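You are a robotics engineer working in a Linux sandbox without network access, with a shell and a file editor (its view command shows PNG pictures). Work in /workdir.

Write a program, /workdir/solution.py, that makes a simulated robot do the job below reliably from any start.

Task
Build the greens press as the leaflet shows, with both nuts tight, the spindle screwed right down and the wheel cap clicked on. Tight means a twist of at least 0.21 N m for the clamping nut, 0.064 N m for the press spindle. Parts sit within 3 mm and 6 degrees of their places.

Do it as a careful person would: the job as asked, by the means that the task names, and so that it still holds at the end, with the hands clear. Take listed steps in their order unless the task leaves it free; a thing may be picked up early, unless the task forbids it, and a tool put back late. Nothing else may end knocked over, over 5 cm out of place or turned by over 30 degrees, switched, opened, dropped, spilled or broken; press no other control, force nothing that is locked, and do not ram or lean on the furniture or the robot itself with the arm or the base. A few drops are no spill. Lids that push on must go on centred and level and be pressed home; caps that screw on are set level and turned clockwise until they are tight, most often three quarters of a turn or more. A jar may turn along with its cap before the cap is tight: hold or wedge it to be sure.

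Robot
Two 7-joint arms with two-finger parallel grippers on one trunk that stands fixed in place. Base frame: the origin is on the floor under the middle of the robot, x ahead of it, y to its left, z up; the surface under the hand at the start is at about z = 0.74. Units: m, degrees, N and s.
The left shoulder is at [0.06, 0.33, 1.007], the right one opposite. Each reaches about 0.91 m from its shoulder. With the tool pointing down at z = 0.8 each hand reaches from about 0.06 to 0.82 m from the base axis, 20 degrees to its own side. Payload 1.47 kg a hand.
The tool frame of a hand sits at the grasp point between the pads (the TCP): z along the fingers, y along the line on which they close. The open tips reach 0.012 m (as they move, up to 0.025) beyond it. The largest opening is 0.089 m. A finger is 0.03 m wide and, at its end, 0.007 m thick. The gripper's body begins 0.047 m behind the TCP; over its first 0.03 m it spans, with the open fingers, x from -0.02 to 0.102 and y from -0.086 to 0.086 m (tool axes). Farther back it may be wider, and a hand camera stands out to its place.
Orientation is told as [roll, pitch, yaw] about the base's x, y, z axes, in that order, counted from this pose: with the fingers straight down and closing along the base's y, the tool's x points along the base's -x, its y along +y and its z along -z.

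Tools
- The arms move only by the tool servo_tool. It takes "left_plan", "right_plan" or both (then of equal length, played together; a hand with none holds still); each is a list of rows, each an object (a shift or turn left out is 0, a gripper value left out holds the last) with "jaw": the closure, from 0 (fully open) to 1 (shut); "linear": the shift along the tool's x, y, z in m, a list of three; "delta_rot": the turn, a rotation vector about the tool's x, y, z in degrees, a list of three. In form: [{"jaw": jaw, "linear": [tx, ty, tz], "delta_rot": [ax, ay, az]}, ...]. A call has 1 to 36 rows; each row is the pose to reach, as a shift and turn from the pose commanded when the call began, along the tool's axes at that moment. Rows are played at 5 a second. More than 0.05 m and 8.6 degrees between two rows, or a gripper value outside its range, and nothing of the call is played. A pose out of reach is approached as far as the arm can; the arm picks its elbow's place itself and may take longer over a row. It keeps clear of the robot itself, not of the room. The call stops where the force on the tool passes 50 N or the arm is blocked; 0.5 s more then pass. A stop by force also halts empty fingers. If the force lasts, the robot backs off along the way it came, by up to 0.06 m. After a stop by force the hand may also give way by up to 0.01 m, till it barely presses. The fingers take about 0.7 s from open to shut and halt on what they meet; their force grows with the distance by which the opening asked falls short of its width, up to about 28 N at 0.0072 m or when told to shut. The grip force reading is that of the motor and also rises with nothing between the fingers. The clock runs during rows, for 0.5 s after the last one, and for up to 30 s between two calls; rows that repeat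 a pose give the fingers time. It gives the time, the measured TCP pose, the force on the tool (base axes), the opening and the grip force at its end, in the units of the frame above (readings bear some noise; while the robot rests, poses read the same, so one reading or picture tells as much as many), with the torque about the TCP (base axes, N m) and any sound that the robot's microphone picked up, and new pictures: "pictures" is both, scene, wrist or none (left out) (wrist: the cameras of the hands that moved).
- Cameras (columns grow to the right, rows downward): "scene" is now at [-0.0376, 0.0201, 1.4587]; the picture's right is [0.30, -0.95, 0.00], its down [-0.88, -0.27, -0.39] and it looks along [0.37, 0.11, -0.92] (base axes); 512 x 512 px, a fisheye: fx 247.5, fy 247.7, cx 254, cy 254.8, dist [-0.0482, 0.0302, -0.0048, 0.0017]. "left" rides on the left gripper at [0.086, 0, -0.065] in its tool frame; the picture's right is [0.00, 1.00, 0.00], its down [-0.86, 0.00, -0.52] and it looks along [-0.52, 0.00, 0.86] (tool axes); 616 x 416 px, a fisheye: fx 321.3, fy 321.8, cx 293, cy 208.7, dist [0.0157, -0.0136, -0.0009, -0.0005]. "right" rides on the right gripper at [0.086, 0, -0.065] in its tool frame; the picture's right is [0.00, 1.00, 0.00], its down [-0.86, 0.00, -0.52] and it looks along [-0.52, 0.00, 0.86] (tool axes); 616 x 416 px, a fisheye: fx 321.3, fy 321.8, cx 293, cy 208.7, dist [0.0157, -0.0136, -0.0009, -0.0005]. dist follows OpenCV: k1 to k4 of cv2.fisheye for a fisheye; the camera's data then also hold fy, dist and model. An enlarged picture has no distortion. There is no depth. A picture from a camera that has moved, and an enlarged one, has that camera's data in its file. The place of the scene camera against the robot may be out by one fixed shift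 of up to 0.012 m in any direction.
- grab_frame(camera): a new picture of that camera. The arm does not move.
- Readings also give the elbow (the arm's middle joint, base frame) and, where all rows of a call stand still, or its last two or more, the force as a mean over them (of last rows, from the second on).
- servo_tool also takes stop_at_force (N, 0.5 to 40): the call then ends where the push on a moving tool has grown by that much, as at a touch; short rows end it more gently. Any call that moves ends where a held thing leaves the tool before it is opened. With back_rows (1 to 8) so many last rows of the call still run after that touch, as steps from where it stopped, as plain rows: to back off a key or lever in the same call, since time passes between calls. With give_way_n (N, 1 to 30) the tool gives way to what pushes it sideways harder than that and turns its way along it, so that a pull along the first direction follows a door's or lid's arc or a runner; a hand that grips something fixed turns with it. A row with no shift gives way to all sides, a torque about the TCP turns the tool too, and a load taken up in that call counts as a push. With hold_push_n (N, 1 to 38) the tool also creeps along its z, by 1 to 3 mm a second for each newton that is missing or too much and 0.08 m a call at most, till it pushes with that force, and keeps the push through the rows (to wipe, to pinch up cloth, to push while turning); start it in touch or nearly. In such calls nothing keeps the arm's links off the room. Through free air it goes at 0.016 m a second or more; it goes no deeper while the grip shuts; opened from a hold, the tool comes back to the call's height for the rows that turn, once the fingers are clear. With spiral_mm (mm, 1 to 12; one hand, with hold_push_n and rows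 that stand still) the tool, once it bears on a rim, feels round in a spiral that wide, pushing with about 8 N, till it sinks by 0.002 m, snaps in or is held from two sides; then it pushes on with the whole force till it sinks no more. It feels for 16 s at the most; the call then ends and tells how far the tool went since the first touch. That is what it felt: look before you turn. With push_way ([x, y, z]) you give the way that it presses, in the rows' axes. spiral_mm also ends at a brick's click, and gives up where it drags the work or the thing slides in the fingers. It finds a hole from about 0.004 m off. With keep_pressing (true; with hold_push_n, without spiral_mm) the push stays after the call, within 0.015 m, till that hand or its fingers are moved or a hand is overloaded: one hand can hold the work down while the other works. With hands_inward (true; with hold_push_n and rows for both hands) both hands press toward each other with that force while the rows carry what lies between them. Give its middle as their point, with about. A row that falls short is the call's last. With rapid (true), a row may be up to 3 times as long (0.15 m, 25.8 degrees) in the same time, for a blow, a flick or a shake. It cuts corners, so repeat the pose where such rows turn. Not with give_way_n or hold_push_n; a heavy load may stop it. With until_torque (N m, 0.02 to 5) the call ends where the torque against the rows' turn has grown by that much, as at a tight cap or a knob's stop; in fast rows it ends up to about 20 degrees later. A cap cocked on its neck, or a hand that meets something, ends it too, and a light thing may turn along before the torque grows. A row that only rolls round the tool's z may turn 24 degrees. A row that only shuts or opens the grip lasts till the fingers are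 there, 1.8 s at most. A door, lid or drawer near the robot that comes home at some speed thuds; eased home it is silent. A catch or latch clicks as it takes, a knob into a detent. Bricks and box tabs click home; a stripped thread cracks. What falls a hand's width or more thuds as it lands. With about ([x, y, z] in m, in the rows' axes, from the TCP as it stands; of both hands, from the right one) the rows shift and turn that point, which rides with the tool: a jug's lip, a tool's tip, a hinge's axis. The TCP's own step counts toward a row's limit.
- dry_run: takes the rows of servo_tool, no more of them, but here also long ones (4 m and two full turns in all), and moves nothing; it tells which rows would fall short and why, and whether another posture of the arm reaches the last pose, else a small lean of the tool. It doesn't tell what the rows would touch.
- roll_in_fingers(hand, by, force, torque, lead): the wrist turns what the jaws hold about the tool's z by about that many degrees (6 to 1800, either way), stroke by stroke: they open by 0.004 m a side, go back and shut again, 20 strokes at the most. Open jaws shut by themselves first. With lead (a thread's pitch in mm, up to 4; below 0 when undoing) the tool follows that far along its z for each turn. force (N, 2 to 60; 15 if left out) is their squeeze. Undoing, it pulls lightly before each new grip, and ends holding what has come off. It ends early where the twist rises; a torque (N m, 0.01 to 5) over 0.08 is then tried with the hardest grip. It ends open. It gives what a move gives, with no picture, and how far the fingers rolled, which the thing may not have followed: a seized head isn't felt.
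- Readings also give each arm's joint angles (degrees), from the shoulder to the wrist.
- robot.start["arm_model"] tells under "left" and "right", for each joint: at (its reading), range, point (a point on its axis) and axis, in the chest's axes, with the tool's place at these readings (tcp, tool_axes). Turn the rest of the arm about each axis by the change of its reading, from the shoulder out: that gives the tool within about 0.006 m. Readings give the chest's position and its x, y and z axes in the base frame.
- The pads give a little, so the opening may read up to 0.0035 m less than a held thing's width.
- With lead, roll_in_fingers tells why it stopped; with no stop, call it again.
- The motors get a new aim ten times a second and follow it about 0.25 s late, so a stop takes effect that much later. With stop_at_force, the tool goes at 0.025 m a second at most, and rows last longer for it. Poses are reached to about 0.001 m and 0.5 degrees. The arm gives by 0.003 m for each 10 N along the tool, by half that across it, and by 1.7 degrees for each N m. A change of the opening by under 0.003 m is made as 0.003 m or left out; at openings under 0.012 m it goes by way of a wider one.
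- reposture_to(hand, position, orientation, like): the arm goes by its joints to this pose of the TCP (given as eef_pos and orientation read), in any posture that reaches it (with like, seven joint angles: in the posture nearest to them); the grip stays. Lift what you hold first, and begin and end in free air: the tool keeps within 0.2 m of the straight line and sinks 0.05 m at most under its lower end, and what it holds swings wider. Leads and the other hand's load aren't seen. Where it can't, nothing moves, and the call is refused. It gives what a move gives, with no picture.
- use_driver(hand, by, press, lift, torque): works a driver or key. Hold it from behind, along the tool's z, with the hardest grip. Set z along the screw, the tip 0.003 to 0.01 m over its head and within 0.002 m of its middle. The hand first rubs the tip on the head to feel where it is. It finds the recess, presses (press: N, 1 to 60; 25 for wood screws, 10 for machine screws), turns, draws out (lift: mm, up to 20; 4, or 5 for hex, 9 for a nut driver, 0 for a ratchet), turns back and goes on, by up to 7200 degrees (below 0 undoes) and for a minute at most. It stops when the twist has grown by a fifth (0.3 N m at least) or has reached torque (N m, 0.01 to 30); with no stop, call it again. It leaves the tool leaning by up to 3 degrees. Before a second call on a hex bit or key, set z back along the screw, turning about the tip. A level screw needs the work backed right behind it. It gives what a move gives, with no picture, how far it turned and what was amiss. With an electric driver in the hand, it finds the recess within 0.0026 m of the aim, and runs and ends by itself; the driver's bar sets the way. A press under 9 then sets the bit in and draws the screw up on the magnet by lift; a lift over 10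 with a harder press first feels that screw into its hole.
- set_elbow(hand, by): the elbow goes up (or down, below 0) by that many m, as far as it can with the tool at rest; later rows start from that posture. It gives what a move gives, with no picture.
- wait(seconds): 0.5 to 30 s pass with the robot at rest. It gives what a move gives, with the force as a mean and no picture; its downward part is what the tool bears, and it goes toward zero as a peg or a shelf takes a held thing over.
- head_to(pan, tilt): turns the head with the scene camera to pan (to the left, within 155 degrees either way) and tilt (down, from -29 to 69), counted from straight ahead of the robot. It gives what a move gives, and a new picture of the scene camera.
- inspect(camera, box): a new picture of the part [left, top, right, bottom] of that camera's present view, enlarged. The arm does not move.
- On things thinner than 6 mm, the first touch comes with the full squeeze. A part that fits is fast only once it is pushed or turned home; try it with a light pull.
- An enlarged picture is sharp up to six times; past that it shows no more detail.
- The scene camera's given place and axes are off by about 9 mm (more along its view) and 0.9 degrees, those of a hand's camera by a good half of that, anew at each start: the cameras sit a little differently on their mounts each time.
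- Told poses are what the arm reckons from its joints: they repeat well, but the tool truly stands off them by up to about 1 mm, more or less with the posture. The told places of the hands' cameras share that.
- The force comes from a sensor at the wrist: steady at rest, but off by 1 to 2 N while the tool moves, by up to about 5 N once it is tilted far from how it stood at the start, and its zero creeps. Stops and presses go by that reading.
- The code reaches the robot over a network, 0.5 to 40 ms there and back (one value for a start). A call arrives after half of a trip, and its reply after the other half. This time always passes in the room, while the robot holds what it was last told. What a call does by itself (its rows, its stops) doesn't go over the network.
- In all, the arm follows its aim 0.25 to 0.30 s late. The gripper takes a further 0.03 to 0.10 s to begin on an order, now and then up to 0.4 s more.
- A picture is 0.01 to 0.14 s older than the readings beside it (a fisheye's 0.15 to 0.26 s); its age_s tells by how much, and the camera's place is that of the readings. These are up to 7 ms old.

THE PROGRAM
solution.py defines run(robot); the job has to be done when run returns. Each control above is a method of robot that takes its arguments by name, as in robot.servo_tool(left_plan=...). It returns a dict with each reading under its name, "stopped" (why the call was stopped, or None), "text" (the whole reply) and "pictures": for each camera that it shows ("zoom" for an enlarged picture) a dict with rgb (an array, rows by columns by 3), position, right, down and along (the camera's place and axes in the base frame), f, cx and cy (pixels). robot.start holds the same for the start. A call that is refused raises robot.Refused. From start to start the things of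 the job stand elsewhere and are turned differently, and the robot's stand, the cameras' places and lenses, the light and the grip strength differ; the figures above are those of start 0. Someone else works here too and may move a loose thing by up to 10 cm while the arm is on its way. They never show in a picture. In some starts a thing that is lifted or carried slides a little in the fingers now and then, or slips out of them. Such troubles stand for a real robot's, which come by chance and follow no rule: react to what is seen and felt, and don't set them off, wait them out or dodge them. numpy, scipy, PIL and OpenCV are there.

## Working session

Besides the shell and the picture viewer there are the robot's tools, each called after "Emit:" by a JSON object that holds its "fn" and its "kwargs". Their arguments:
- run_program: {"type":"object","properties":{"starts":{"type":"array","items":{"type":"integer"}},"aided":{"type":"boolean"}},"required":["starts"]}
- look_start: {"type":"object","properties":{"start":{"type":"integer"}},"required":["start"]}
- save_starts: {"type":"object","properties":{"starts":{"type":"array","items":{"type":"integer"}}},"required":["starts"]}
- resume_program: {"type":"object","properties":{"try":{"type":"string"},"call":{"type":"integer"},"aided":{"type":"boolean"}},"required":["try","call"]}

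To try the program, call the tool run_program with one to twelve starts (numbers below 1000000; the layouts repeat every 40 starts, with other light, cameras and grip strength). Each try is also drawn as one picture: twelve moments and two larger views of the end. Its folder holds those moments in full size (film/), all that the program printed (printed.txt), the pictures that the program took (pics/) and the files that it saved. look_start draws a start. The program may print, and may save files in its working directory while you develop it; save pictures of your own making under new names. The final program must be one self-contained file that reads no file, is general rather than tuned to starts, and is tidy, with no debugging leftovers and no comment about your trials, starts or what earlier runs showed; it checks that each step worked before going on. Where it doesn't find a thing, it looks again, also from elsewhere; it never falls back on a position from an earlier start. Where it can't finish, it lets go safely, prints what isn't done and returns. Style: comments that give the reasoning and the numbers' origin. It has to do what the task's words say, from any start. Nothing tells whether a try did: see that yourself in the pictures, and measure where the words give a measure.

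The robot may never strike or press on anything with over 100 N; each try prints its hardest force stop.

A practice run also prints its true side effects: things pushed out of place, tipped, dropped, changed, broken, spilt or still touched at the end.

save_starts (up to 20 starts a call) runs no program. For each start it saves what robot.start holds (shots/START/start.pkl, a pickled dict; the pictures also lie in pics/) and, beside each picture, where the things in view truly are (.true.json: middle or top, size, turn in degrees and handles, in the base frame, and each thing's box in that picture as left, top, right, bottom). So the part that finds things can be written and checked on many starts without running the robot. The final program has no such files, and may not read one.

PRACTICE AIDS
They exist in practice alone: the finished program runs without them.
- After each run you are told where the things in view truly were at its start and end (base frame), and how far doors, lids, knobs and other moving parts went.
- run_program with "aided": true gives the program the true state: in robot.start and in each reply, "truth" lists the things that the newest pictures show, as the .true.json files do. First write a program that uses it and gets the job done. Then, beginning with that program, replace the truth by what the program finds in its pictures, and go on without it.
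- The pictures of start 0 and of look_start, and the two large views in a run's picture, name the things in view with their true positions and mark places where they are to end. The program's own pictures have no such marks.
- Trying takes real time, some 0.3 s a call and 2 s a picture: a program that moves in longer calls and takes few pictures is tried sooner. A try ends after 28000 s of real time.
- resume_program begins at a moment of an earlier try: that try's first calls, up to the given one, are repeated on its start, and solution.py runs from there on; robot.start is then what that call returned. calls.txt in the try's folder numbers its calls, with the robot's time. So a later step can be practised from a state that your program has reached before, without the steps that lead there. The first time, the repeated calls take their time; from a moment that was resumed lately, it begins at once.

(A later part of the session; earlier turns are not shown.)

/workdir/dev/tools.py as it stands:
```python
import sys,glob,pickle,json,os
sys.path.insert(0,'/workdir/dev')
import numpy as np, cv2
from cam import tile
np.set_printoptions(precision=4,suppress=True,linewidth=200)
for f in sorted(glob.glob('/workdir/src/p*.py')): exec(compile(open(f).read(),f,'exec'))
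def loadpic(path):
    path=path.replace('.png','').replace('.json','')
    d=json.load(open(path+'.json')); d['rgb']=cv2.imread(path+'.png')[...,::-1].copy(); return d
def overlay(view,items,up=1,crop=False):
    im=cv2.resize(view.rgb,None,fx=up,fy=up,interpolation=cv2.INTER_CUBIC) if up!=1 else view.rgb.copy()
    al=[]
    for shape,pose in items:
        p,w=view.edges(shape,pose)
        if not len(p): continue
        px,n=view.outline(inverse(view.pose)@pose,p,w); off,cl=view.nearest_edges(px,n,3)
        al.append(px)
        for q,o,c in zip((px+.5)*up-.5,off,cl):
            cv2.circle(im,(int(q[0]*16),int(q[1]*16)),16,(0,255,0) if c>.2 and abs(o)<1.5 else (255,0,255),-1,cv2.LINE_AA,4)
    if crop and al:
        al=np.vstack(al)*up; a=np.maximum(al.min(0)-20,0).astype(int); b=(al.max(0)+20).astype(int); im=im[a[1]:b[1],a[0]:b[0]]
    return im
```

```bash
cd /workdir && cat src/p5_arm.py src/p6_plan.py
```

```text
# --------------------------------------------------------------------------
# The arms
# --------------------------------------------------------------------------

OPEN = 0.089            # the largest opening
FLIP = turn("X", 180)   # from upright axes to those of a tool that points down
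UPPER_ARM, FOREARM = 0.298, 0.351       # from the arm model
LONGEST = 0.642         # shoulder to wrist: their sum, less a reserve
MARGIN = 0.02           # kept from everything on the way; the arm cuts corners by half of that
CRUISE = TABLE + 0.16   # an empty hand goes above any loose part, in case one has been moved


class Trouble(Exception):
    """A step went wrong; it may be tried again."""


def hand_pose(position, camera_way, tilt=0.0, roll=0.0):
    """A tool pose, told by the bearing from the fingers to the hand camera.

    A positive tilt swings the fingers toward that bearing, which lifts the camera."""
    return shift(*position) @ turn("ZYX", camera_way, -tilt, roll) @ FLIP


class Arm:
    def __init__(self, robot, side):
        self.robot, self.side = robot, side
        self.sign = 1 if side == "left" else -1
        self.shoulder = np.array([0.06, 0.33 * self.sign, 1.007])
        self.read(robot.start)
        self.lens = View(robot.start["pictures"][side])
        self.mount = inverse(self.pose) @ self.lens.told
        self.fix = np.eye(4)                    # from the told camera pose to the true one
        self.load, self.grip = None, None       # the thing held, and its pose in the tool's frame

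    def read(self, reply):
        """Take in the readings of a reply. Returns why the arm stopped early, if it did."""
        roll, pitch, yaw = reply[self.side + "_orientation"]
        self.pose = (shift(*reply[self.side + "_eef_pos"]) @ turn("ZYX", yaw, pitch, roll)
                     @ turn("Y", 180))
        self.width = reply[self.side + "_width"]
        self.force = np.array(reply[self.side + "_contact_force"])
        self.joints = np.array(reply[self.side + "_joint angles"])
        self.reply = reply
        return reply["stopped"]

    # ---- reach

    def wrist(self, pose):
        """The wrist's centre: 247 mm behind the TCP and 76 mm inward (from the arm model)."""
        along = pose[:3, 2]
        flange = pose[:3, 3] - 0.247 * along
        inward = -heading(self.outward(flange))
        inward -= along * np.dot(inward, along)
        return flange + 0.076 * inward / (np.linalg.norm(inward) + 1e-9)

    def outward(self, point):
        return bearing(np.asarray(point) - self.shoulder)

    def strain(self, pose):
        """How awkward a pose is, from about 0 (easy) to 3; infinite if it is out of reach."""
        span = self.wrist(pose) - self.shoulder
        stretch = np.linalg.norm(span)
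        if not 0.2 < stretch < LONGEST:
            return np.inf
        # With the elbow up, the forearm's axis dips under the line from shoulder to wrist.
        dip = np.arccos((stretch ** 2 + FOREARM ** 2 - UPPER_ARM ** 2) / (2 * stretch * FOREARM)) + 0.22
        slope = np.arcsin(span[2] / stretch) - dip
        level = heading(bearing(span)) @ pose[:3, :3]
        forearm = level * np.cos(slope) + pose[2, :3] * np.sin(slope)
        # The last two joints. The wrist may also bend backward, past straight.
        bend = np.degrees(np.arccos(np.clip(forearm[2], -1, 1)))
        twist = abs(bearing(forearm * np.sign(np.dot(forearm[:2], level[:2]))))
        if twist > 150:         # the joint ends at 175 degrees, and the elbow may stand aside
            return np.inf
        return (twist / 150) ** 2 + max(0, stretch - 0.59) / 0.04 + max(0, 20 - bend) / 40

    def balls(self, pose, opening, shape=None, grip=None):
        """Balls that fill the hand, the forearm and the load, in the base frame."""
        wrist = self.wrist(pose)
        parts = [carry_balls(pose, hand_balls(opening)),
                 [(*wrist + (self.shoulder - wrist) * share, 0.06) for share in (0, 0.15, 0.3, 0.45)]]
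        if shape is not None:
            parts.append(np.c_[carry(pose @ grip, shape.body), np.zeros(len(shape.body))])
        return np.vstack(parts)

    # ---- paths

    def angles(self, pose):
        """Camera bearing, tilt and roll. The last joint is at mid range with the
        camera pointing outward, so the bearing is counted from there."""
        way, tilt, roll = Rotation.from_matrix((pose @ FLIP)[:3, :3]).as_euler("ZYX", degrees=True)
        middle = self.outward(pose[:3, 3])
        return np.array([middle + wrap(way - middle), -tilt, roll])

    def line(self, start, end, step=0.03):
        """Rows from one pose to another; a row may be 50 mm and 8.6 degrees long."""
        a, b = self.angles(start), self.angles(end)
        count = int(max(1, np.ceil(np.linalg.norm(end[:3, 3] - start[:3, 3]) / step),
                        np.ceil(np.abs(b - a).sum() / 7)))
        return [hand_pose(start[:3, 3] + (end[:3, 3] - start[:3, 3]) * i / count,
                          *(a + (b - a) * i / count)) for i in range(1, count + 1)]

    def raised(self, pose, things, margin, *hand):
        """The pose lifted until the hand (opening, load, grip) is clear of everything."""
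        balls, lift = self.balls(pose, *hand), 0.0
        while (gap := clearance(balls + (0, 0, lift, 0), things)) < margin:
            lift += max(margin - gap, 4 * MM)
        return shift(z=lift) @ pose

    def route(self, goal, things, *hand):
        """Rows that lead to the goal over whatever is in the way, or None.

        Far out the arm can neither rise nor turn much, so it may draw in first."""
        def drawn_in(pose, limit):
            excess = np.linalg.norm((pose[:3, 3] - self.shoulder)[:2]) - limit
            return shift(*-max(0, excess) * heading(self.outward(pose[:3, 3]))) @ pose

        for limit in (1.0, 0.66, 0.58, 0.5, 0.42):
            stops = [self.pose, drawn_in(self.pose, limit), drawn_in(goal, limit), goal]
            path = [self.pose] + [pose for a, b in zip(stops, stops[1:]) if not np.allclose(a, b)
                                 for pose in self.line(a, b)]
            gone = np.r_[0, np.cumsum([apart(a, b) for a, b in zip(path, path[1:])])]
            left, first, last = gone[-1] - gone, self.pose[2, 3], goal[2, 3]
            if len(hand) > 1:       # a load goes low, so that it comes to no harm if it falls
                level = np.max([first - gone, last - left, np.full(len(path), min(first, last))], axis=0)
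            else:
                level = np.maximum(np.linspace(first, last, len(path)),
                                   np.minimum(np.minimum(first + gone, last + left), CRUISE))
            path = [shift(z=z - pose[2, 3]) @ pose for z, pose in zip(level, path)]
            lifts = np.array([self.raised(pose, things, MARGIN, *hand)[2, 3] for pose in path]) - level
            # Be up one row before each obstacle, and don't dive between two of them.
            needs = maximum_filter1d(np.where(lifts > 0, level + lifts, 0), 3)
            level = np.maximum(level, np.minimum(np.maximum.accumulate(needs),
                                                 np.maximum.accumulate(needs[::-1])[::-1]))
            path = [self.pose] + [shift(z=z - pose[2, 3]) @ pose for z, pose in zip(level, path)] + [goal]
            rows = [pose for a, b in zip(path, path[1:]) if not np.allclose(a, b, atol=1e-5)
                    for pose in self.line(a, b, 0.04)]
            if all(np.linalg.norm(self.wrist(pose) - self.shoulder) < LONGEST + 4 * MM for pose in rows):
                return rows + [goal]
        return None

    # ---- moving

    def play(self, poses, opening=None, **options):
        """Run through these poses. Returns why the arm stopped early, if it did.

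        Rows are counted from the measured pose, so that no error is carried along."""
        while poses:
            steps = []
            for pose in poses[:36]:     # a call takes 36 rows, and turns of under half a circle
                steps.append(as_step(inverse(self.pose) @ pose))
                if np.linalg.norm(steps[-1][3:]) > 150:
                    break
            rows = [{"linear": s[:3].tolist(), "delta_rot": s[3:].tolist()} for s in steps]
            if opening is not None:
                rows[0]["jaw"] = float(np.clip(1 - opening / OPEN, 0, 1))
            if stopped := self.read(self.robot.servo_tool(**{self.side + "_plan": rows}, **options)):
                return stopped
            last, poses = poses[len(rows) - 1], poses[len(rows):]
            miss = np.abs(as_step(inverse(last) @ self.pose))
            if poses and (miss[:3].max() > 5 * MM or miss[3:].sum() > 1.5):
                return "the arm fell short"
        return None

    def move(self, target, step=0.03, **options):
        rows = self.line(self.pose, target, step)
        return self.play(rows + rows[-1:], **options)

    def set_jaws(self, opening):
        self.play([self.pose], opening)

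    def push(self, force, **options):
        """Press straight down with this force."""
        return self.play([self.pose] * 5, hold_push_n=force, push_way=(-self.pose[2, :3]).tolist(), **options)

    def holds(self, width):
        """Whether the opening fits a part of this width; the pads give by up to 3.5 mm."""
        return max(width - 4.5 * MM, 0.5 * MM) < self.width < width + 4 * MM

    def travel(self, goal, things, opening=None):
        """Go to a pose in free air, over whatever stands between."""
        hand = ((max(self.width, opening or 0),) if self.load is None
                else (self.width, self.load.shape, self.grip))
        rows = self.route(goal, [thing for thing in things if thing is not self.load], *hand)
        if rows is None:
            raise Trouble(f"the {self.side} hand finds no way")
        stopped = self.play(rows, opening)
        if not stopped and np.linalg.norm(self.pose[:3, 3] - goal[:3, 3]) > 2 * MM:
            stopped = self.move(goal)
        if stopped or np.linalg.norm(self.pose[:3, 3] - goal[:3, 3]) > 5 * MM:
            raise Trouble(f"the {self.side} hand didn't arrive: {stopped}")
        # The elbow drifts sideways as the hand turns, and in the end a shoulder joint would run out.
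        if abs(self.joints[2]) > 40:
            self.read(self.robot.set_elbow(hand=self.side, by=0.2))

    def unwind(self):
        """Roll the last joint to the middle of its range; a pure roll may take 24 degrees a row."""
        angle = self.joints[6] * self.sign
        count = int(abs(angle) / 20) + 1
        self.play([self.pose @ turn("Z", angle * (i + 1) / count) for i in range(count)])

    # ---- seeing

    def view(self, picture):
        return View(picture, self.fix, carry_balls(self.pose, hand_balls(self.width)))

    def picture(self):
        return self.view(self.robot.grab_frame(camera=self.side)["pictures"][self.side])

    def close_up(self, things, margin=0.008):
        """A picture of these things, enlarged as far as they fit into it."""
        self.lens.pose = self.pose @ self.mount @ self.fix
        pixels = self.lens.pixels(np.vstack([carry(t.pose, t.shape.body) for t in things]))
        size = np.array(self.lens.rgb.shape[1::-1])
        low, high = np.clip(pixels.min(0), 0, size), np.clip(pixels.max(0), 0, size)
        # A sixfold enlargement is the most that adds detail.
        half = max((high - low).max() / 2 + margin * self.lens.scale(things[0].middle()), size[0] / 12)
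        if half > 0.45 * size[1]:
            return self.picture()
        middle = np.clip((low + high) / 2, half, size - half)
        box = [int(v) for v in np.r_[middle - half, middle + half]]
        return self.view(self.robot.inspect(camera=self.side, box=box)["pictures"]["zoom"])


# --------------------------------------------------------------------------
# Choosing how to hold a part
# --------------------------------------------------------------------------

PAD = 15 * MM           # half the width of a finger
SLANTS = (0, 10, 20, 30, 40, 50, -15, -30)      # of the fingers against a part that stays upright
ANY_SLANT = range(-120, 121, 10)


class Grasp:
    """One way for an arm to hold a part. `hold` is the tool's pose in the part's frame."""

    def __init__(self, arm, thing, pinch, spin, slant, roomy):
        self.arm, self.thing, self.pinch, self.spin, self.roomy = arm, thing, pinch, spin, roomy
        self.opening = pinch.width + (16 if roomy else 8) * MM
        # Slanted pads reach down only with a corner, so a low part is taken near that corner.
        tool, tip = hand_pose((0, 0, 0), 0, slant), tip_length(pinch.width)
        aside = -np.clip(slant / 30, -1, 1) * max(0, PAD - 1.2 * pinch.bite) * (abs(slant) < 55)
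        contact = carry(tool, (aside, 0, tip - pinch.bite))
        lowest = carry(tool, [(-PAD, 0, tip), (PAD, 0, tip)])[:, 2].min()
        self.hold = turn("Z", spin) @ shift(pinch.at[0] - contact[0], pinch.at[1], pinch.low - lowest) @ tool
        self.pose = thing.pose @ self.hold
        self.clear = None

    def cost(self):
        _, tilt, roll = np.abs(self.arm.angles(self.pose))
        if max(tilt, roll) > 75:
            return np.inf
        lopsided = abs(self.pinch.at[0]) / 0.05
        return self.arm.strain(self.pose) + tilt / 70 + roll / 30 + lopsided + (0 if self.roomy else 0.5)

    def fits(self, things):
        """Whether the hand has room here, open and shut, and can rise from here with the part."""
        if self.clear is None:
            wide, shut = (self.arm.balls(self.pose, width) for width in (self.opening, self.pinch.width))
            both = np.vstack([wide, shut])
            both[both[:, 3] > 20 * MM, 3] += (10 if self.roomy else 0) * MM     # all but the fingers
            self.clear = (min(clearance(wide, [self.thing]), clearance(both, things)) > 0.5 * MM
                          and np.isfinite(self.arm.strain(self.arm.raised(
                              self.pose, things, MARGIN, self.pinch.width, self.thing.shape, inverse(self.hold)))))
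        return self.clear


def plan_move(part, goal, arms, things):
    """The easiest pair of grasps (pick, place) that takes a part to the goal pose, or None."""
    shape, there = part.shape, Thing(part.shape, goal)
    things = [thing for thing in things if thing is not part]
    upright = lean(part.pose) < 20 and lean(goal) < 20
    pairs = []
    for arm, pinch, slant in product(arms, shape.pinches[:1] if upright and shape is SPINDLE else shape.pinches,
                                     SLANTS if upright else ANY_SLANT):
        for roomy in (True, False):
            picks, places = ([(cost, grasp) for spin in pinch.spins if np.isfinite(
                cost := (grasp := Grasp(arm, thing, pinch, spin, slant, roomy)).cost())]
                for thing in (part, there))
            # The part's symmetry lets it be put down turned by any multiple of its period.
            period = 1 if shape is SPINDLE else max(1, shape.period)
            pairs += [(a + b, pick, place) for (a, pick), (b, place) in product(picks, places)
                      if (pick.spin - place.spin) % period == 0]
    pairs.sort(key=lambda pair: pair[0])
    return next(((pick, place) for _, pick, place in pairs if pick.fits(things) and place.fits(things)), None)
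```

```bash
cd /workdir && cat src/p7_cell.py; cat dev/h_base.py dev/h_t1.py dev/sv.py dev/ov.py
```

```text
# --------------------------------------------------------------------------
# The workplace: finding parts, picking them up and putting them down
# --------------------------------------------------------------------------

# What to look for and how many. Things of a rare colour or a large size come first,
# so that they can't be mistaken for the later ones.
KIT = [(BEAM, 2), (WHEEL, 1), (STAND, 1), (DISH, 1), (PLATE, 1), (CUP, 1), (TRIVET, 1), (LEAFLET, 1),
       (SLEEVE, 2), (BLOCK, 1), (BUSH, 1), (NUT, 2), (WASHER, 2), (CAP, 1), (SPACER, 2), (SPINDLE, 1)]
# From these places, a third of a metre up, the hand cameras see all that the hands reach.
LOOKOUTS = {"right": [(0.72, -0.22), (0.42, -0.2)],
            "left": [(0.42, 0.55), (0.7, 0.55), (0.69, 0.18), (0.44, 0.18)]}
SEEN = 0.45         # the share of its edges that a thing must show to count as being there
TOUCH = 5           # N: well above the force reading's noise, well below what the pads hold


class Workplace:
    def __init__(self, robot):
        self.robot = robot
        self.arms = [Arm(robot, "right"), Arm(robot, "left")]
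        self.things = []        # everything known to be on the table
        self.loose = []         # those of them that are still to be fitted
        self.letdowns = []      # where a closer look didn't find what was expected
        self.survey, self.rounds = None, 0

    # ---- taking turns

    def park(self, arm):
        """Move a hand up and out to its own side, clear of the table and the other arm."""
        home = hand_pose((0.33, 0.55 * arm.sign, 1.1), 40 * arm.sign)
        if apart(arm.pose, home) > 0.02:
            arm.travel(home, self.things, OPEN)

    def go(self, arm, pose, opening=None):
        for other in self.arms:
            if other is not arm:
                self.park(other)
        arm.travel(pose, self.things, opening)

    def others(self, part):
        return [thing for thing in self.things if thing is not part]

    # ---- looking over the table

    def look_round(self, arm):
        """Pictures of the arm's side of the table; each round sees it from a new angle."""
        swing = (0, 1, -1)[self.rounds % 3]
        views = []
        for x, y in LOOKOUTS[arm.side]:
            self.go(arm, hand_pose((x - 0.02 * abs(swing), y + 0.05 * swing, 1.08), -20 * swing, 24), OPEN)
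            views.append(arm.picture())
        return views

    def calibrate(self, arm, thing, height, span):
        """Correct the hand camera's pose by three views of a flat part. Returns whether it worked."""
        views, middle = [], thing.pose[:3, 3]
        for way, aside in ((-110, -1), (0, 0), (110, 1)):
            # Standing a little aside shows up an error in the camera's roll.
            way += arm.outward(middle)
            pose = hand_pose(middle + height * (0.3 * aside * heading(way + 90) + (0, 0, 1)), way)
            self.go(arm, arm.raised(pose, self.things, MARGIN, OPEN))
            views.append(arm.close_up([thing], 2 * span + 5 * MM))
            views[-1].hidden_by = self.others(thing)
        fix, pose, support = calibrate(views, thing, span)
        if support > 0.6:
            arm.fix, thing.pose = arm.fix @ fix, pose
        return support > 0.6

    def take_stock(self):
        """Calibrate the cameras and find everything."""
        views, marks = [], {}
        for arm in self.arms:
            arm.unwind()
        for arm in self.arms:
            while arm not in marks:
                own = self.look_round(arm)
                survey = Survey(own)
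                # A hand that points down reaches 0.65 m with ease; 0.23 m up it clears the rods.
                flat = (thing for shape in (WHEEL, BEAM, TRIVET)
                        for score, thing in survey.detect(shape, [], arm.shoulder, 0.65) if score > 0.35)
                mark = next((thing for thing in flat if self.calibrate(arm, thing, 0.23, 12 * MM)), None)
                if mark is not None:
                    marks[arm] = mark
                elif self.rounds < 3:
                    self.rounds += 1
                else:
                    raise Trouble(f"the {arm.side} camera finds no part to check itself on")
            for view in own:
                view.correct(arm.fix)
            views += own
        self.survey = Survey(views)
        for shape, count in KIT:
            for _ in range(count):
                self.pick_out(shape)
        for arm, mark in reversed(marks.items()):
            self.calibrate(arm, min(self.things, key=lambda thing: apart(thing.pose, mark.pose)), 0.11, 2 * MM)

    def pick_out(self, shape):
        """Add the likeliest thing of this shape in the latest survey to the known ones."""
        stand = next((thing for thing in self.things if thing.shape is STAND), None)
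        # The leaflet matters only if it stands by the press; nothing beyond a metre is in reach.
        area = (stand.pose[:3, 3], 0.4) if shape is LEAFLET and stand else (np.zeros(3), 1.0)
        known = [thing for thing in self.things if not (shape is SLEEVE and thing.shape is PEG)]
        found = [(score * 0.5 ** sum(apart(thing.pose, pose) < 0.02 for pose in self.letdowns), thing)
                 for score, thing in self.survey.detect(shape, known, *area)]
        score, thing = max(found, key=lambda pair: pair[0], default=(0, None))
        if score < 0.12:
            return None
        self.things.append(thing)
        if shape.pinches:
            self.loose.append(thing)
        if shape is SLEEVE and thing.pose[2, 3] > TABLE + 4 * MM:
            self.things.append(Thing(PEG, standing(*thing.pose[:2, 3])))
        return thing

    def forget(self, thing):
        self.things, self.loose = self.others(thing), [part for part in self.loose if part is not thing]

    def find(self, shape):
        """A thing of this shape that isn't fitted yet; the table is looked over again if need be."""
        for _ in range(3):
            known = [thing for thing in (self.loose if shape.pinches else self.things) if thing.shape is shape]
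            if known:
                return known[0]
            self.rounds += 1
            self.survey = Survey([view for arm in self.arms for view in self.look_round(arm)])
            if (thing := self.pick_out(shape)) is not None:
                return thing
        raise Trouble(f"the {shape.name} is nowhere to be seen")

    # ---- looking closely

    def measure(self, view, thing, span, turns=0):
        """The pose of a thing that rests where it is thought to, give or take `span`, and its support."""
        view.hidden_by = self.others(thing)
        guess = search([view], thing.shape, thing.pose, span, thing.likely_turns(turns))
        # The camera's own height is known only to a millimetre.
        pose, support = fit([view], thing.shape, guess, [0.003, 0.003, 0.001, 0, 0, 3 if turns else 0])
        return shift(z=guess[2, 3] - pose[2, 3]) @ pose, support

    def hover(self, arm, pose, part):
        """Above a grasp: the open hand is clear of everything and its tips are over the part."""
        top = carry(part.pose, part.shape.body)[:, 2].max()
        tips = carry(pose, [(x, 0, tip_length(OPEN)) for x in (-PAD, PAD)])[:, 2].min()
        return arm.raised(shift(z=max(0, top + MARGIN - tips)) @ pose, self.things, MARGIN, OPEN)

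    def sight(self, grasp):
        """Go above a part and measure it. Returns whether it lies as the grasp expects."""
        arm, part = grasp.arm, grasp.thing
        self.go(arm, self.hover(arm, grasp.pose, part), OPEN)
        view = arm.close_up([part], 15 * MM)
        pose, support = self.measure(view, part, 10 * MM, 8)
        inside = view.pixels(carry(pose, part.shape.body))
        colour = view.read(view.coloured(part.shape.colour), inside[view.shows(inside)])
        if support < SEEN:
            self.letdowns.append(part.pose)
            self.forget(part)
            raise Trouble(f"the {part.shape.name} isn't where it was")
        moved, part.pose = apart(pose, part.pose), pose
        return moved < 6 * MM

    def feel_load(self, arm, view):
        """Measure how the part lies in the fingers."""
        part, expected = arm.load, arm.pose @ arm.grip
        part.pose = expected
        pose, support = self.measure(view, part, 3 * MM, 1)
        # If it has slid, it did so along the pads.
        slid, more = max((fit([view], part.shape, shift(z=-drop * MM) @ expected,
                              [0.004, 0.0005, 0.004, 1, 6, 1], 4 * MM, arm.pose[:3, :3]) for drop in (0, 4, 8)),
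                         key=lambda result: result[1])
        if more > support + 0.08:
            pose, support = slid, more
        if support > SEEN:
            part.pose, arm.grip = pose, inverse(arm.pose) @ pose
        return support

    # ---- handling

    def take(self, grasp):
        """Come down on a part from above, shut the fingers on it and lift it clear."""
        arm, part, width = grasp.arm, grasp.thing, grasp.pinch.width
        target = part.pose @ grasp.hold
        above = frame(np.r_[target[:2, 3], arm.pose[2, 3]], target[:3, :3])
        arm.set_jaws(grasp.opening)
        arm.play(arm.line(arm.pose, above) + arm.line(above, target, 5 * MM) + [target], stop_at_force=TOUCH)
        if arm.pose[2, 3] - target[2, 3] > 2 * MM:
            raise Trouble(f"the fingers met something on their way to the {part.shape.name}")
        arm.set_jaws(0)
        if not arm.holds(width):
            raise Trouble(f"the fingers shut to {arm.width / MM:.0f} mm on the {part.shape.name}")
        # The pads have centred the part between them.
        arm.load, arm.grip, arm.held_width = part, inverse(arm.pose) @ part.pose, arm.width
        arm.grip[1, 3] = inverse(grasp.hold)[1, 3]
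        stopped = arm.move(arm.raised(arm.pose, self.others(part), MARGIN, width, part.shape, arm.grip), 0.015)
        if stopped or not arm.holds(width):
            raise Trouble(f"the {part.shape.name} didn't come along: {stopped}")

    def aim_at(self, arm, seat, mate):
        """Carry the load above its seat and line it up, by one picture of both it and its mate.

        Returns the seat as that picture shows it."""
        part = arm.load
        self.go(arm, arm.raised(seat @ inverse(arm.grip), self.others(part), MARGIN,
                                arm.width, part.shape, arm.grip))
        part.pose = arm.pose @ arm.grip
        view = arm.close_up([part, Thing(part.shape, seat)], 12 * MM)
        self.feel_load(arm, view)
        if mate is not None:
            pose, support = self.measure(view, mate, 3 * MM)
            if support > SEEN:
                seat = pose @ inverse(mate.pose) @ seat
        arm.move(shift(z=part.pose[2, 3] - seat[2, 3]) @ seat @ inverse(arm.grip))
        return seat

    def lower(self, arm, seat):
        """Lower the load to its seat; where it catches on a rim, feel for the way in."""
        goal, free = seat @ inverse(arm.grip), arm.force
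        for force in [TOUCH] + [2 * TOUCH] * 5:     # a part on a rod rubs a little
            before = arm.pose[2, 3]
            arm.move(shift(z=-MM) @ goal, 3 * MM, stop_at_force=force)
            if arm.width < arm.held_width - 4 * MM:
                raise Trouble(f"the {arm.load.shape.name} left the fingers")
            if arm.pose[2, 3] - goal[2, 3] < 1.5 * MM:
                return
            if before - arm.pose[2, 3] < 1.5 * MM:
                arm.push(8, spiral_mm=4)
            # The arm gives by 0.15 mm a newton across the tool; going that way ends the rubbing.
            goal[:2, 3] = arm.pose[:2, 3]
            arm.move(shift(*(arm.force - free)[:2] * 0.15 * MM) @ arm.pose)
        raise Trouble(f"the {arm.load.shape.name} sticks {(arm.pose[2, 3] - goal[2, 3]) / MM:.0f} mm above its seat")

    def let_go(self, arm, seat, opening):
        """Open the fingers, rise, and measure where the part has come to rest. Returns the support."""
        part, arm.load = arm.load, None
        part.pose = frame(np.r_[(arm.pose @ arm.grip)[:2, 3], seat[2, 3]], seat[:3, :3])
        arm.set_jaws(opening)
        arm.move(self.hover(arm, arm.pose, part), 0.015)
        arm.set_jaws(OPEN)
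        part.pose, support = self.measure(arm.close_up([part], 10 * MM), part, 4 * MM, 4)
        return support

    def move_part(self, pick, place, mate=None):
        """One pick and place. Returns whether it was made; if not, it has to be planned anew."""
        if not self.sight(pick):
            return False
        self.take(pick)
        seat = self.aim_at(pick.arm, place.pose @ inverse(pick.hold), mate)
        self.lower(pick.arm, seat)
        self.let_go(pick.arm, seat, pick.opening)
        return True

    def recover(self):
        """After a mishap, get both hands empty and up in the clear."""
        for arm in self.arms:
            part = arm.load
            if part is not None and arm.width > arm.held_width - 3 * MM:
                arm.move(arm.raised(arm.pose, self.others(part), MARGIN, arm.width, part.shape, arm.grip), 0.01)
                self.put_aside(arm)
                continue
            if part is not None:
                self.forget(part)
                arm.load = None
            arm.set_jaws(min(OPEN, arm.width + 8 * MM))
            arm.move(arm.raised(shift(z=0.01) @ arm.pose, self.things, MARGIN, OPEN), 0.015)

    def put_aside(self, arm):
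        """Set the load down on a free place of the table, as it is held."""
        part = arm.load
        for spot in self.spare_places(part):
            for way in (0, 45, -45, 90, -90):
                hand = turn("Z", arm.outward(spot[:3, 3]) + way - arm.angles(arm.pose)[0]) @ frame(axes=arm.pose[:3, :3])
                seat = frame(spot[:3, 3], (hand @ arm.grip)[:3, :3])
                pose = seat @ inverse(arm.grip)
                if np.isfinite(arm.strain(pose)) and clearance(arm.balls(pose, arm.width + 8 * MM), self.others(part)) > 0:
                    self.lower(arm, self.aim_at(arm, seat, None))
                    self.let_go(arm, seat, arm.width + 10 * MM)
                    return
        raise Trouble(f"there is no room to put the {part.shape.name} down")

    def spare_places(self, part):
        """Free places on the table for this part, those first that are nearest to both shoulders."""
        survey = self.survey
        edge = cv2.distanceTransform(survey.table, cv2.DIST_L2, 3) * survey.CELL
        size = max(part.shape.radius, part.shape.height / 2)
        room = np.minimum(survey.room(self.others(part)), edge - 0.02)
        far = np.max([np.linalg.norm(survey.grid - arm.shoulder[:2], axis=2) for arm in self.arms], axis=0)
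        cost = np.where(room > min(size + 0.015, 0.09), np.abs(far - 0.58) - room, np.inf)
        for _ in range(5):
            cell = np.unravel_index(cost.argmin(), cost.shape)
            if np.isfinite(cost[cell]):
                yield standing(*survey.grid[cell])
                cost[np.linalg.norm(survey.grid - survey.grid[cell], axis=2) < 0.07] = np.inf

    def next_move(self, part, seat):
        """The grasps of the first move on the way to the seat, and whether it ends there."""
        if moves := plan_move(part, seat, self.arms, self.things):
            return moves, True
        for spot in self.spare_places(part):
            if (plan_move(Thing(part.shape, spot), seat, self.arms, self.others(part))
                    and (moves := plan_move(part, spot, self.arms, self.things))):
                return moves, False
        raise Trouble(f"no hand can take the {part.shape.name} to its place")



# ---------------- dev harness
import pickle,time,os,traceback,sys
np.set_printoptions(precision=4,suppress=True,linewidth=200)
class Spy:
    def __init__(s,r,verbose=0): s.r=r; s.start=r.start; s.Refused=r.Refused; s.n=0; s.verbose=verbose; s.jmax=np.zeros(7); s.truth=None
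    def __getattr__(s,name):
        f=getattr(s.r,name)
        def g(**k):
            rep=f(**k); s.n+=1
            if rep.get('truth'): s.truth=rep['truth']
            for side in ('left','right'):
                if side+'_joint angles' in rep: s.jmax=np.maximum(s.jmax,np.abs(rep[side+'_joint angles']))
            if name not in ('grab_frame','inspect') and (s.verbose or rep.get('stopped') or 'reach' in rep['text'] or 'hold_push_n' in k or name!='servo_tool'):
                side=k.get('hand') or ('left' if 'left_plan' in k else 'right')
                extra=[l for l in rep['text'].split('\n') if not l.startswith(('left_','right_','t:','chest','head pan','left joints allow','right joints allow'))]
                print('   #%d %s %s'%(s.n,name[:5],side[0]),{a:b for a,b in k.items() if 'plan' not in a and a not in('push_way','hand')},'z%.1f'%((rep.get(side+'_eef_pos',[0,0,TABLE])[2]-TABLE)*1e3),'F',rep.get(side+'_contact_force'),'w',rep.get(side+'_width'),' | '.join(extra).replace('the commanded pose now lies on the row\'s line, as far along as the tool got','').replace('the force on the tool changed by as much as was asked','FORCE').replace('hand out of reach, approached as far as the arm can','SHORT')[:330],rep.get(side+'_joint angles') if 'reach' in rep['text'] else '')
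            return rep
        return g
PICS=[0]
def draw(view,items,name):
    im=view.rgb.copy()
    for shape,pose in items:
        p,w=view.edges(shape,pose)
        if not len(p): continue
        px,n=view.outline(inverse(view.pose)@pose,p,w); off,cl=view.nearest_edges(px,n,3)
        for q,o,c in zip(px,off,cl): cv2.circle(im,(int(q[0]*16),int(q[1]*16)),16,(0,255,0) if c>.2 and abs(o)<1.5 else (255,0,255),-1,cv2.LINE_AA,4)
    PICS[0]+=1; cv2.putText(im,'%d %s'%(PICS[0],name),(4,18),0,.6,(255,255,0),2)
    cv2.imwrite('o%03d.jpg'%PICS[0],im[...,::-1])
def packv(v): return {k:x for k,x in v.__dict__.items() if k not in('tone','colours','hidden_by','open')}
def unpackv(d):
    v=View.__new__(View); v.__dict__.update(d); v.tone=cv2.GaussianBlur(np.log(v.rgb.astype(np.float32)+30),(0,0),.8); v.colours={}; v.hidden_by=[]
    v.correct(inverse(v.told)@v.pose); return v
SHAPES={v.name:v for v in list(globals().values()) if isinstance(v,Shape)}
LOOKS=[]
def mm(a,b):
    d=np.r_[(a[:3,3]-b[:3,3])*1e3,Rotation.from_matrix(a[:3,:3]@b[:3,:3].T).as_rotvec(degrees=True)]
    return '[%.1f %.1f %.1f|%.1f %.1f %.1f]'%tuple(d)
_measure=Workplace.measure
def measure(self,view,thing,*a,**k):
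    pose,sup=_measure(self,view,thing,*a,**k); who=sys._getframe(1).f_code.co_name
    draw(view,[(thing.shape,pose)],who+' %.2f'%sup)
    print('  o%d %s %s %s %.2f'%(PICS[0],who,thing.shape.name.split()[-1],mm(pose,thing.pose),sup))
    LOOKS.append((PICS[0],who,packv(view),thing.shape.name,thing.pose,pose,sup,[(t.shape.name,t.pose) for t in view.hidden_by]))
    return pose,sup
Workplace.measure=measure
_feel=Workplace.feel_load
def feel(self,arm,view):
    g=arm.pose@arm.grip; r=_feel(self,arm,view); print('    load',mm(arm.pose@arm.grip,g),r,'w%.1f'%(arm.width*1e3)); return r
Workplace.feel_load=feel
_cal=calibrate
def calibrate(views,thing,span):
    r=_cal(views,thing,span); print('  cal',thing.shape.name,as_step(r[0]),mm(r[1],thing.pose),round(r[2],2)); return r
def save_state(w,tag,extra=None):
    d=dict(n=w.robot.n,things=[(t.shape.name,t.pose,t in w.loose) for t in w.things],fix=[a.fix for a in w.arms],aim=[None,None],extra=extra,
           load=[(w.things.index(a.load),a.grip) if a.load is not None else None for a in w.arms],mount=[a.mount for a in w.arms],lens=[packv(a.lens) for a in w.arms])
    pickle.dump(d,open('state_%s.pkl'%tag,'wb')); print('STATE',tag,'call',w.robot.n)
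    if w.survey is not None and not os.path.exists('survey.pkl'): pickle.dump([packv(v) for v in w.survey.views],open('survey.pkl','wb'))
def load_state(cls,robot,folder,tag):
    d=pickle.load(open('/workdir/runs/%s/state_%s.pkl'%(folder,tag),'rb'))
    st=dict(robot.start); st['pictures']=pickle.load(open('/workdir/shots/0/start.pkl','rb'))['pictures']
    if 'left_eef_pos' not in st: st.update({k:v for k,v in robot.wait(seconds=.5).items() if k!='pictures'}); d['n']+=1
    robot.start=st; w=cls(robot); robot.n=d['n']
    w.things=[Thing(SHAPES[n],p) for n,p,_ in d['things']]; w.loose=[t for t,(_,_,l) in zip(w.things,d['things']) if l]
    for a,f,aim,l,m,le in zip(w.arms,d['fix'],d['aim'],d['load'],d['mount'],d['lens']):
        a.fix,a.mount,a.lens=f,m,unpackv(le)
        if l: a.load,a.grip=w.things[l[0]],l[1]
    w.survey=Survey([unpackv(v) for v in pickle.load(open('/workdir/runs/%s/survey.pkl'%folder,'rb'))])
    return w,d['extra']
RESUME=('019_start46','s2')
def run(robot):
    robot=Spy(robot); t0=time.time()
    try:
        if RESUME: w,ex=load_state(Workplace,robot,*RESUME)
        else: w=Workplace(robot); w.take_stock(); save_state(w,'0'); ex=None
        S=w.find(STAND); done={'stand':S} if not ex else {k:w.things[i] for k,i in ex.items()}
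        SE=[('dish',DISH,'stand',0,10,0),('trivet',TRIVET,'dish',0,4,45),('cup',CUP,'dish',0,16,0),('plate',PLATE,'cup',0,4,0),('s1',SLEEVE,'stand',105,10,0),('s2',SLEEVE,'stand',-105,10,0),('beam1',BEAM,'stand',0,120,0),('sp1',SPACER,'stand',105,132,0),('sp2',SPACER,'stand',-105,132,0),('bush',BUSH,'beam1',0,2,0),('beam2',BEAM,'stand',0,148,0),('w1',WASHER,'stand',105,160,0),('w2',WASHER,'stand',-105,160,0)]
        for name,sh,mate,x,z,yaw in SE:
            if name in done: continue
            seat=done[mate].pose@standing(x*MM,0,z*MM,yaw)
            for _ in range(6):
              try:
                part=w.find(sh); (pick,place),last=w.next_move(part,seat)
                print(name,pick.arm.side,pick.arm.angles(pick.pose).round(),pick.arm.angles(place.pose).round(),pick.roomy,last,'t%.0f'%(time.time()-t0))
                if w.move_part(pick,place,done[mate] if last else None) and last: break
              except Trouble as e: print('TROUBLE',e); w.recover()
            else: raise Trouble('gave up')
            part.pose=frame(np.r_[part.pose[:2,3],seat[2,3]],seat[:3,:3]); print('  off',mm(part.pose,seat))
            w.loose.remove(part); done[name]=part; save_state(w,name,{k:w.things.index(v) for k,v in done.items()})
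    except Exception: traceback.print_exc(file=sys.stdout)
    print('jmax',robot.jmax); pickle.dump(LOOKS,open('looks.pkl','wb'))
exec(open('/workdir/dev/tools.py').read())
def survey_log(n):
    f=[g for g in sorted(glob.glob(f'/workdir/runs/01[0-4]_start{n}/log.pkl'))][-1]
    return pickle.load(open(f,'rb'))
NAMES={'press stand':STAND,'drip dish':DISH,'cross trivet':TRIVET,'strainer cup':CUP,'press plate':PLATE,'long sleeve':SLEEVE,'cross beam':BEAM,'short spacer':SPACER,'thick washer':WASHER,'square bush':BUSH,'hand wheel':WHEEL,'clamping nut':NUT}
def truth(n):
    out={}
    for f in glob.glob(f'/workdir/shots/{n%40}/pics/*.true.json'):
        d=json.load(open(f)); d=d if isinstance(d,list) else d.get('things',d)
        for t in d:
            if t['name'] in NAMES:
                out[(t['name'],round(t['centre'][0],2),round(t['centre'][1],2))]=(NAMES[t['name']],standing(*t['centre'][:2],t['foot_top_z'][0],t['yaw']+(30 if 'nut' in t['name'] else 0)))
    return list(out.values())
def unpack(d):
    v=View.__new__(View); v.__dict__.update(d); v.tone=cv2.GaussianBlur(np.log(v.rgb.astype(np.float32)+30),(0,0),.8); v.colours={}; v.hidden_by=[]
    v.correct(inverse(v.told)@v.pose); return v
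def cal_log(n,run='012'):
    d=pickle.load(open(f'/workdir/runs/{run}_start{n}/log.pkl','rb'))
    return [unpack(v) for v in d['views']],{k:([unpack(v) for v in c],p,f) for k,(c,p,f) in d['cal'].items()}
SHAPES={v.name:v for v in list(globals().values()) if isinstance(v,Shape)}
def looks(run):
    out=[]
    for i,who,v,name,p0,p,sup,hid in pickle.load(open(glob.glob(f'/workdir/runs/{run}*/looks.pkl')[0],'rb')):
        v=unpack(v); v.hidden_by=[Thing(SHAPES[n],q) for n,q in hid]; out.append((i,who,v,SHAPES[name],p0,p,sup))
    return out
def mm(a,b):
    d=np.r_[(a[:3,3]-b[:3,3])*1e3,Rotation.from_matrix(a[:3,:3]@b[:3,:3].T).as_rotvec(degrees=True)]
    return '[%.1f %.1f %.1f|%.1f %.1f %.1f]'%tuple(d)
import sys,glob,cv2,numpy as np
d=glob.glob('/workdir/runs/%s*'%sys.argv[1])[0]; ids=[int(a) for a in sys.argv[2:]]
ims=[cv2.imread('%s/o%03d.jpg'%(d,i)) for i in ids]; n=min(4,len(ims)); H=420 if len(ims)>2 else 600
ims=[cv2.resize(i,None,fx=H/max(i.shape[:2]),fy=H/max(i.shape[:2]),interpolation=cv2.INTER_AREA) for i in ims]
ims=[np.pad(i,((0,H-i.shape[0]),(0,H-i.shape[1]),(0,0))) for i in ims]
while len(ims)%n: ims.append(ims[0]*0)
cv2.imwrite('/tmp/v.png',np.vstack([np.hstack(ims[i:i+n]) for i in range(0,len(ims),n)]))
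```

```bash
cd /workdir && ls runs/020_start46 | head -80; ls runs/020_start46/film; tail -60 runs/020_start46/printed.txt | cut -c1-260
```

```text
calls.txt
film
film.png
looks.pkl
o001.jpg
o002.jpg
o003.jpg
o004.jpg
o005.jpg
o006.jpg
o007.jpg
o008.jpg
o009.jpg
o010.jpg
o011.jpg
o012.jpg
o013.jpg
o014.jpg
o015.jpg
o016.jpg
o017.jpg
o018.jpg
o019.jpg
o020.jpg
o021.jpg
o022.jpg
o023.jpg
o024.jpg
o025.jpg
o026.jpg
o027.jpg
o028.jpg
pics
printed.txt
solution.py
state_beam1.pkl
state_beam2.pkl
state_bush.pkl
state_sp1.pkl
state_sp2.pkl
state_w1.pkl
state_w2.pkl
survey.pkl
00_307s.png
01_325s.png
02_342s.png
03_388s.png
04_409s.png
05_433s.png
06_460s.png
07_498s.png
08_535s.png
09_596s.png
10_628s.png
11_642s.png
  o5 sight spacer [-0.3 -1.6 0.0|0.0 0.0 -0.0] 0.83
  o6 feel_load spacer [1.2 0.1 0.0|-0.0 0.0 -0.0] 0.80
    load [0.7 0.1 0.4|-0.0 1.8 -0.0] 0.909952606635071 w21.1
  o7 aim_at stand [0.4 -0.4 0.0|0.0 0.0 0.0] 0.94
   #181 servo l {'stop_at_force': 5} z189.1 F [0.1, -0.4, 0.3] w 0.0211 stopped in row 18 (left hand): FORCE;  
  o8 let_go spacer [0.0 0.1 0.0|-0.0 -0.0 -0.0] 0.87
  off [0.3 -0.0 0.0|0.0 0.0 0.0]
STATE sp1 call 187
sp2 left [-60.  20.  -0.] [-31.  20.  -0.] True True t79
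  o9 sight spacer [-0.3 -3.2 0.0|0.0 0.0 0.0] 0.99
  o10 feel_load spacer [-0.3 0.0 0.0|0.0 0.0 -0.0] 0.93
    load [-0.3 0.0 0.0|0.0 -0.0 -0.0] 0.9326923076923077 w20.9
  o11 aim_at stand [-2.1 0.1 0.0|0.0 0.0 0.0] 0.76
  o12 let_go spacer [0.5 -0.4 0.0|-0.0 -0.0 -0.0] 0.86
  off [-1.3 -0.8 0.0|0.0 0.0 0.0]
STATE sp2 call 201
bush right [19. 50. -0.] [-1. 50. -0.] True True t107
  o13 sight bush [-1.3 -1.0 0.0|0.0 0.0 1.4] 0.88
   #210 set_e r {'by': 0.2} z194.2 F [-1.0, -0.6, -2.6] w 0.036 right SHORT: row 1 [59.8, 48.1, -24.6, 72.9, -36.3, 31.1, 76.0]
  o14 feel_load bush [0.5 -1.2 0.0|0.0 -0.0 -0.2] 0.89
    load [0.5 -1.2 0.0|-0.0 -0.0 -0.2] 0.8914728682170543 w36.0
  o15 aim_at beam [0.0 0.0 0.0|0.0 0.0 0.0] 0.00
   #213 servo r {'stop_at_force': 5} z168.7 F [-0.6, -0.3, -1.9] w 0.036 stopped in row 12 (right hand): FORCE;  
   #216 servo r {'hold_push_n': 8, 'spiral_mm': 4} z164.8 F [-0.2, 0.1, 5.7] w 0.036 the right tool went since the first touch: [-0.002, -0.0034, -0.0034] 
   #219 servo r {'hold_push_n': 8, 'spiral_mm': 4} z162.9 F [-4.0, 2.2, 7.6] w 0.036 the right tool went since the first touch: [0.0024, 0.0007, -0.0017] 
   #222 servo r {'hold_push_n': 8, 'spiral_mm': 4} z161.0 F [1.1, 3.6, 5.2] w 0.036 the right tool went since the first touch: [-0.0012, -0.0006, -0.0017] 
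  o16 let_go bush [0.1 0.8 0.0|-0.0 0.0 -0.4] 0.81
  off [0.9 -1.7 0.0|0.0 0.0 0.0]
STATE bush call 228
beam2 left [-92.  -0.   0.] [-91.  -0.  -0.] True True t294
   #231 set_e r {'by': 0.2} z359.6 F [-0.5, 0.0, -0.5] w 0.0888 right SHORT: row 1 [-23.0, -25.5, -12.2, 119.1, -5.2, 85.9, 6.3]
  o17 sight beam [-1.3 -1.0 0.0|0.0 0.0 -0.1] 0.99
  o18 feel_load beam [-0.4 0.5 0.0|0.0 0.0 -0.2] 0.94
    load [-0.4 0.5 0.0|0.0 -0.0 -0.2] 0.9375 w40.1
  o19 aim_at stand [0.8 -3.1 0.0|0.0 0.0 0.0] 0.64
   #241 servo l {'stop_at_force': 5} z201.6 F [-0.3, 0.6, -2.8] w 0.0401 stopped in row 13 (left hand): FORCE;  
   #243 servo l {'stop_at_force': 10} z191.3 F [-0.7, -0.3, -2.5] w 0.0401 stopped in row 7 (left hand): FORCE;  
   #245 servo l {'stop_at_force': 10} z186.0 F [-0.1, 0.8, -3.0] w 0.0401 stopped in row 7 (left hand): FORCE;  
   #247 servo l {'stop_at_force': 10} z186.1 F [0.2, -0.2, -3.3] w 0.0401 stopped in row 4 (left hand): FORCE;  
   #248 servo l {'hold_push_n': 8, 'spiral_mm': 4} z173.4 F [0.2, 0.3, -1.4] w 0.0401 the left tool went since the first touch: [-0.0018, 0.0016, -0.0125] | stopped in row 5 (left hand): it sank and bears again, or is held from two sides; the commanded pose is
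  o20 let_go beam [0.1 -0.1 0.0|0.0 -0.0 -0.3] 0.99
  off [-1.0 -1.8 0.0|0.0 0.0 0.0]
STATE beam2 call 254
w1 left [-45.  10.  -0.] [-1. 10. -0.] True True t369
  o21 sight washer [-1.6 -2.0 0.0|0.0 0.0 0.0] 0.86
  o22 feel_load washer [0.3 -0.1 0.0|0.0 0.0 -0.0] 0.86
    load [0.3 -0.1 0.0|0.0 -0.0 -0.0] 0.8582677165354331 w25.2
  o23 aim_at stand [0.1 -1.1 0.0|0.0 0.0 0.0] 0.82
  o24 let_go washer [0.2 -0.1 0.0|0.0 -0.0 -0.0] 0.90
  off [0.1 -0.8 0.0|0.0 0.0 0.0]
STATE w1 call 269
w2 left [-60.  10.  -0.] [-31.  10.  -0.] True True t395
  o25 sight washer [-0.9 -2.0 0.0|0.0 0.0 0.0] 0.87
  o26 feel_load washer [0.2 -0.4 0.0|-0.0 0.0 0.0] 0.80
    load [0.2 -0.4 0.0|-0.0 0.0 0.0] 0.8017241379310345 w24.0
  o27 aim_at stand [-0.8 -1.1 0.0|0.0 0.0 0.0] 0.66
  o28 let_go washer [-0.2 0.4 0.0|-0.0 0.0 -0.0] 0.91
  off [-0.7 -0.9 0.0|0.0 0.0 0.0]
STATE w2 call 285
jmax [ 81.   70.7  61.2 141.4  38.5  99.4  91.2]
```

View /workdir/start0/pics/000_scene.png

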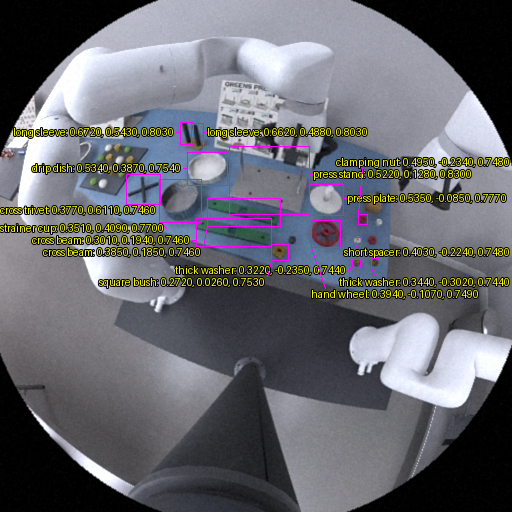

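View /workdir/runs/020_start46/film.png

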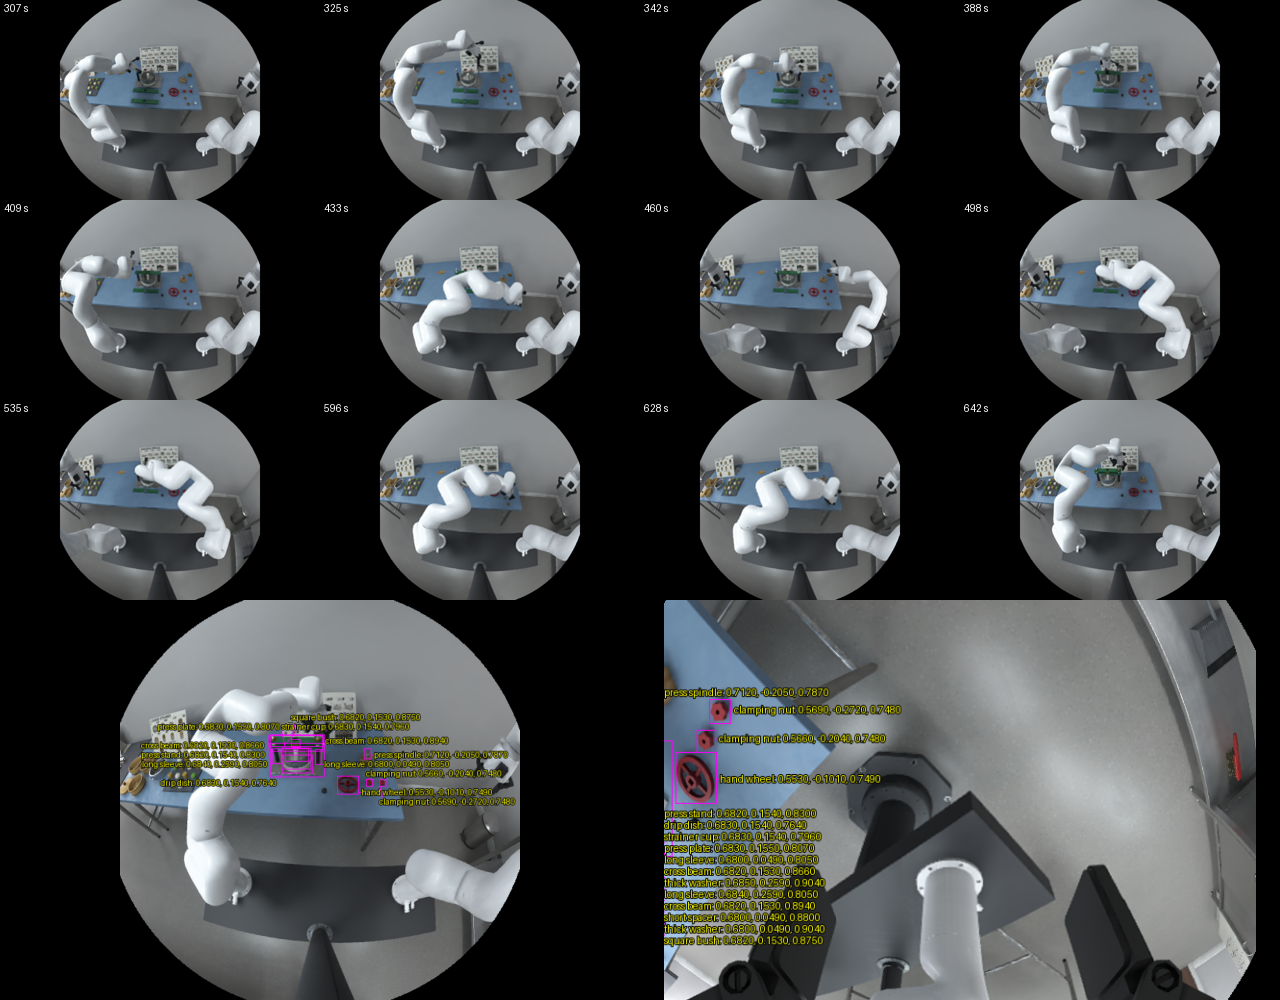

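```bash
cd /workdir && python3 dev/ov.py 020 3 14 15 16 19 20 27 28
```

```text
(no output)
```

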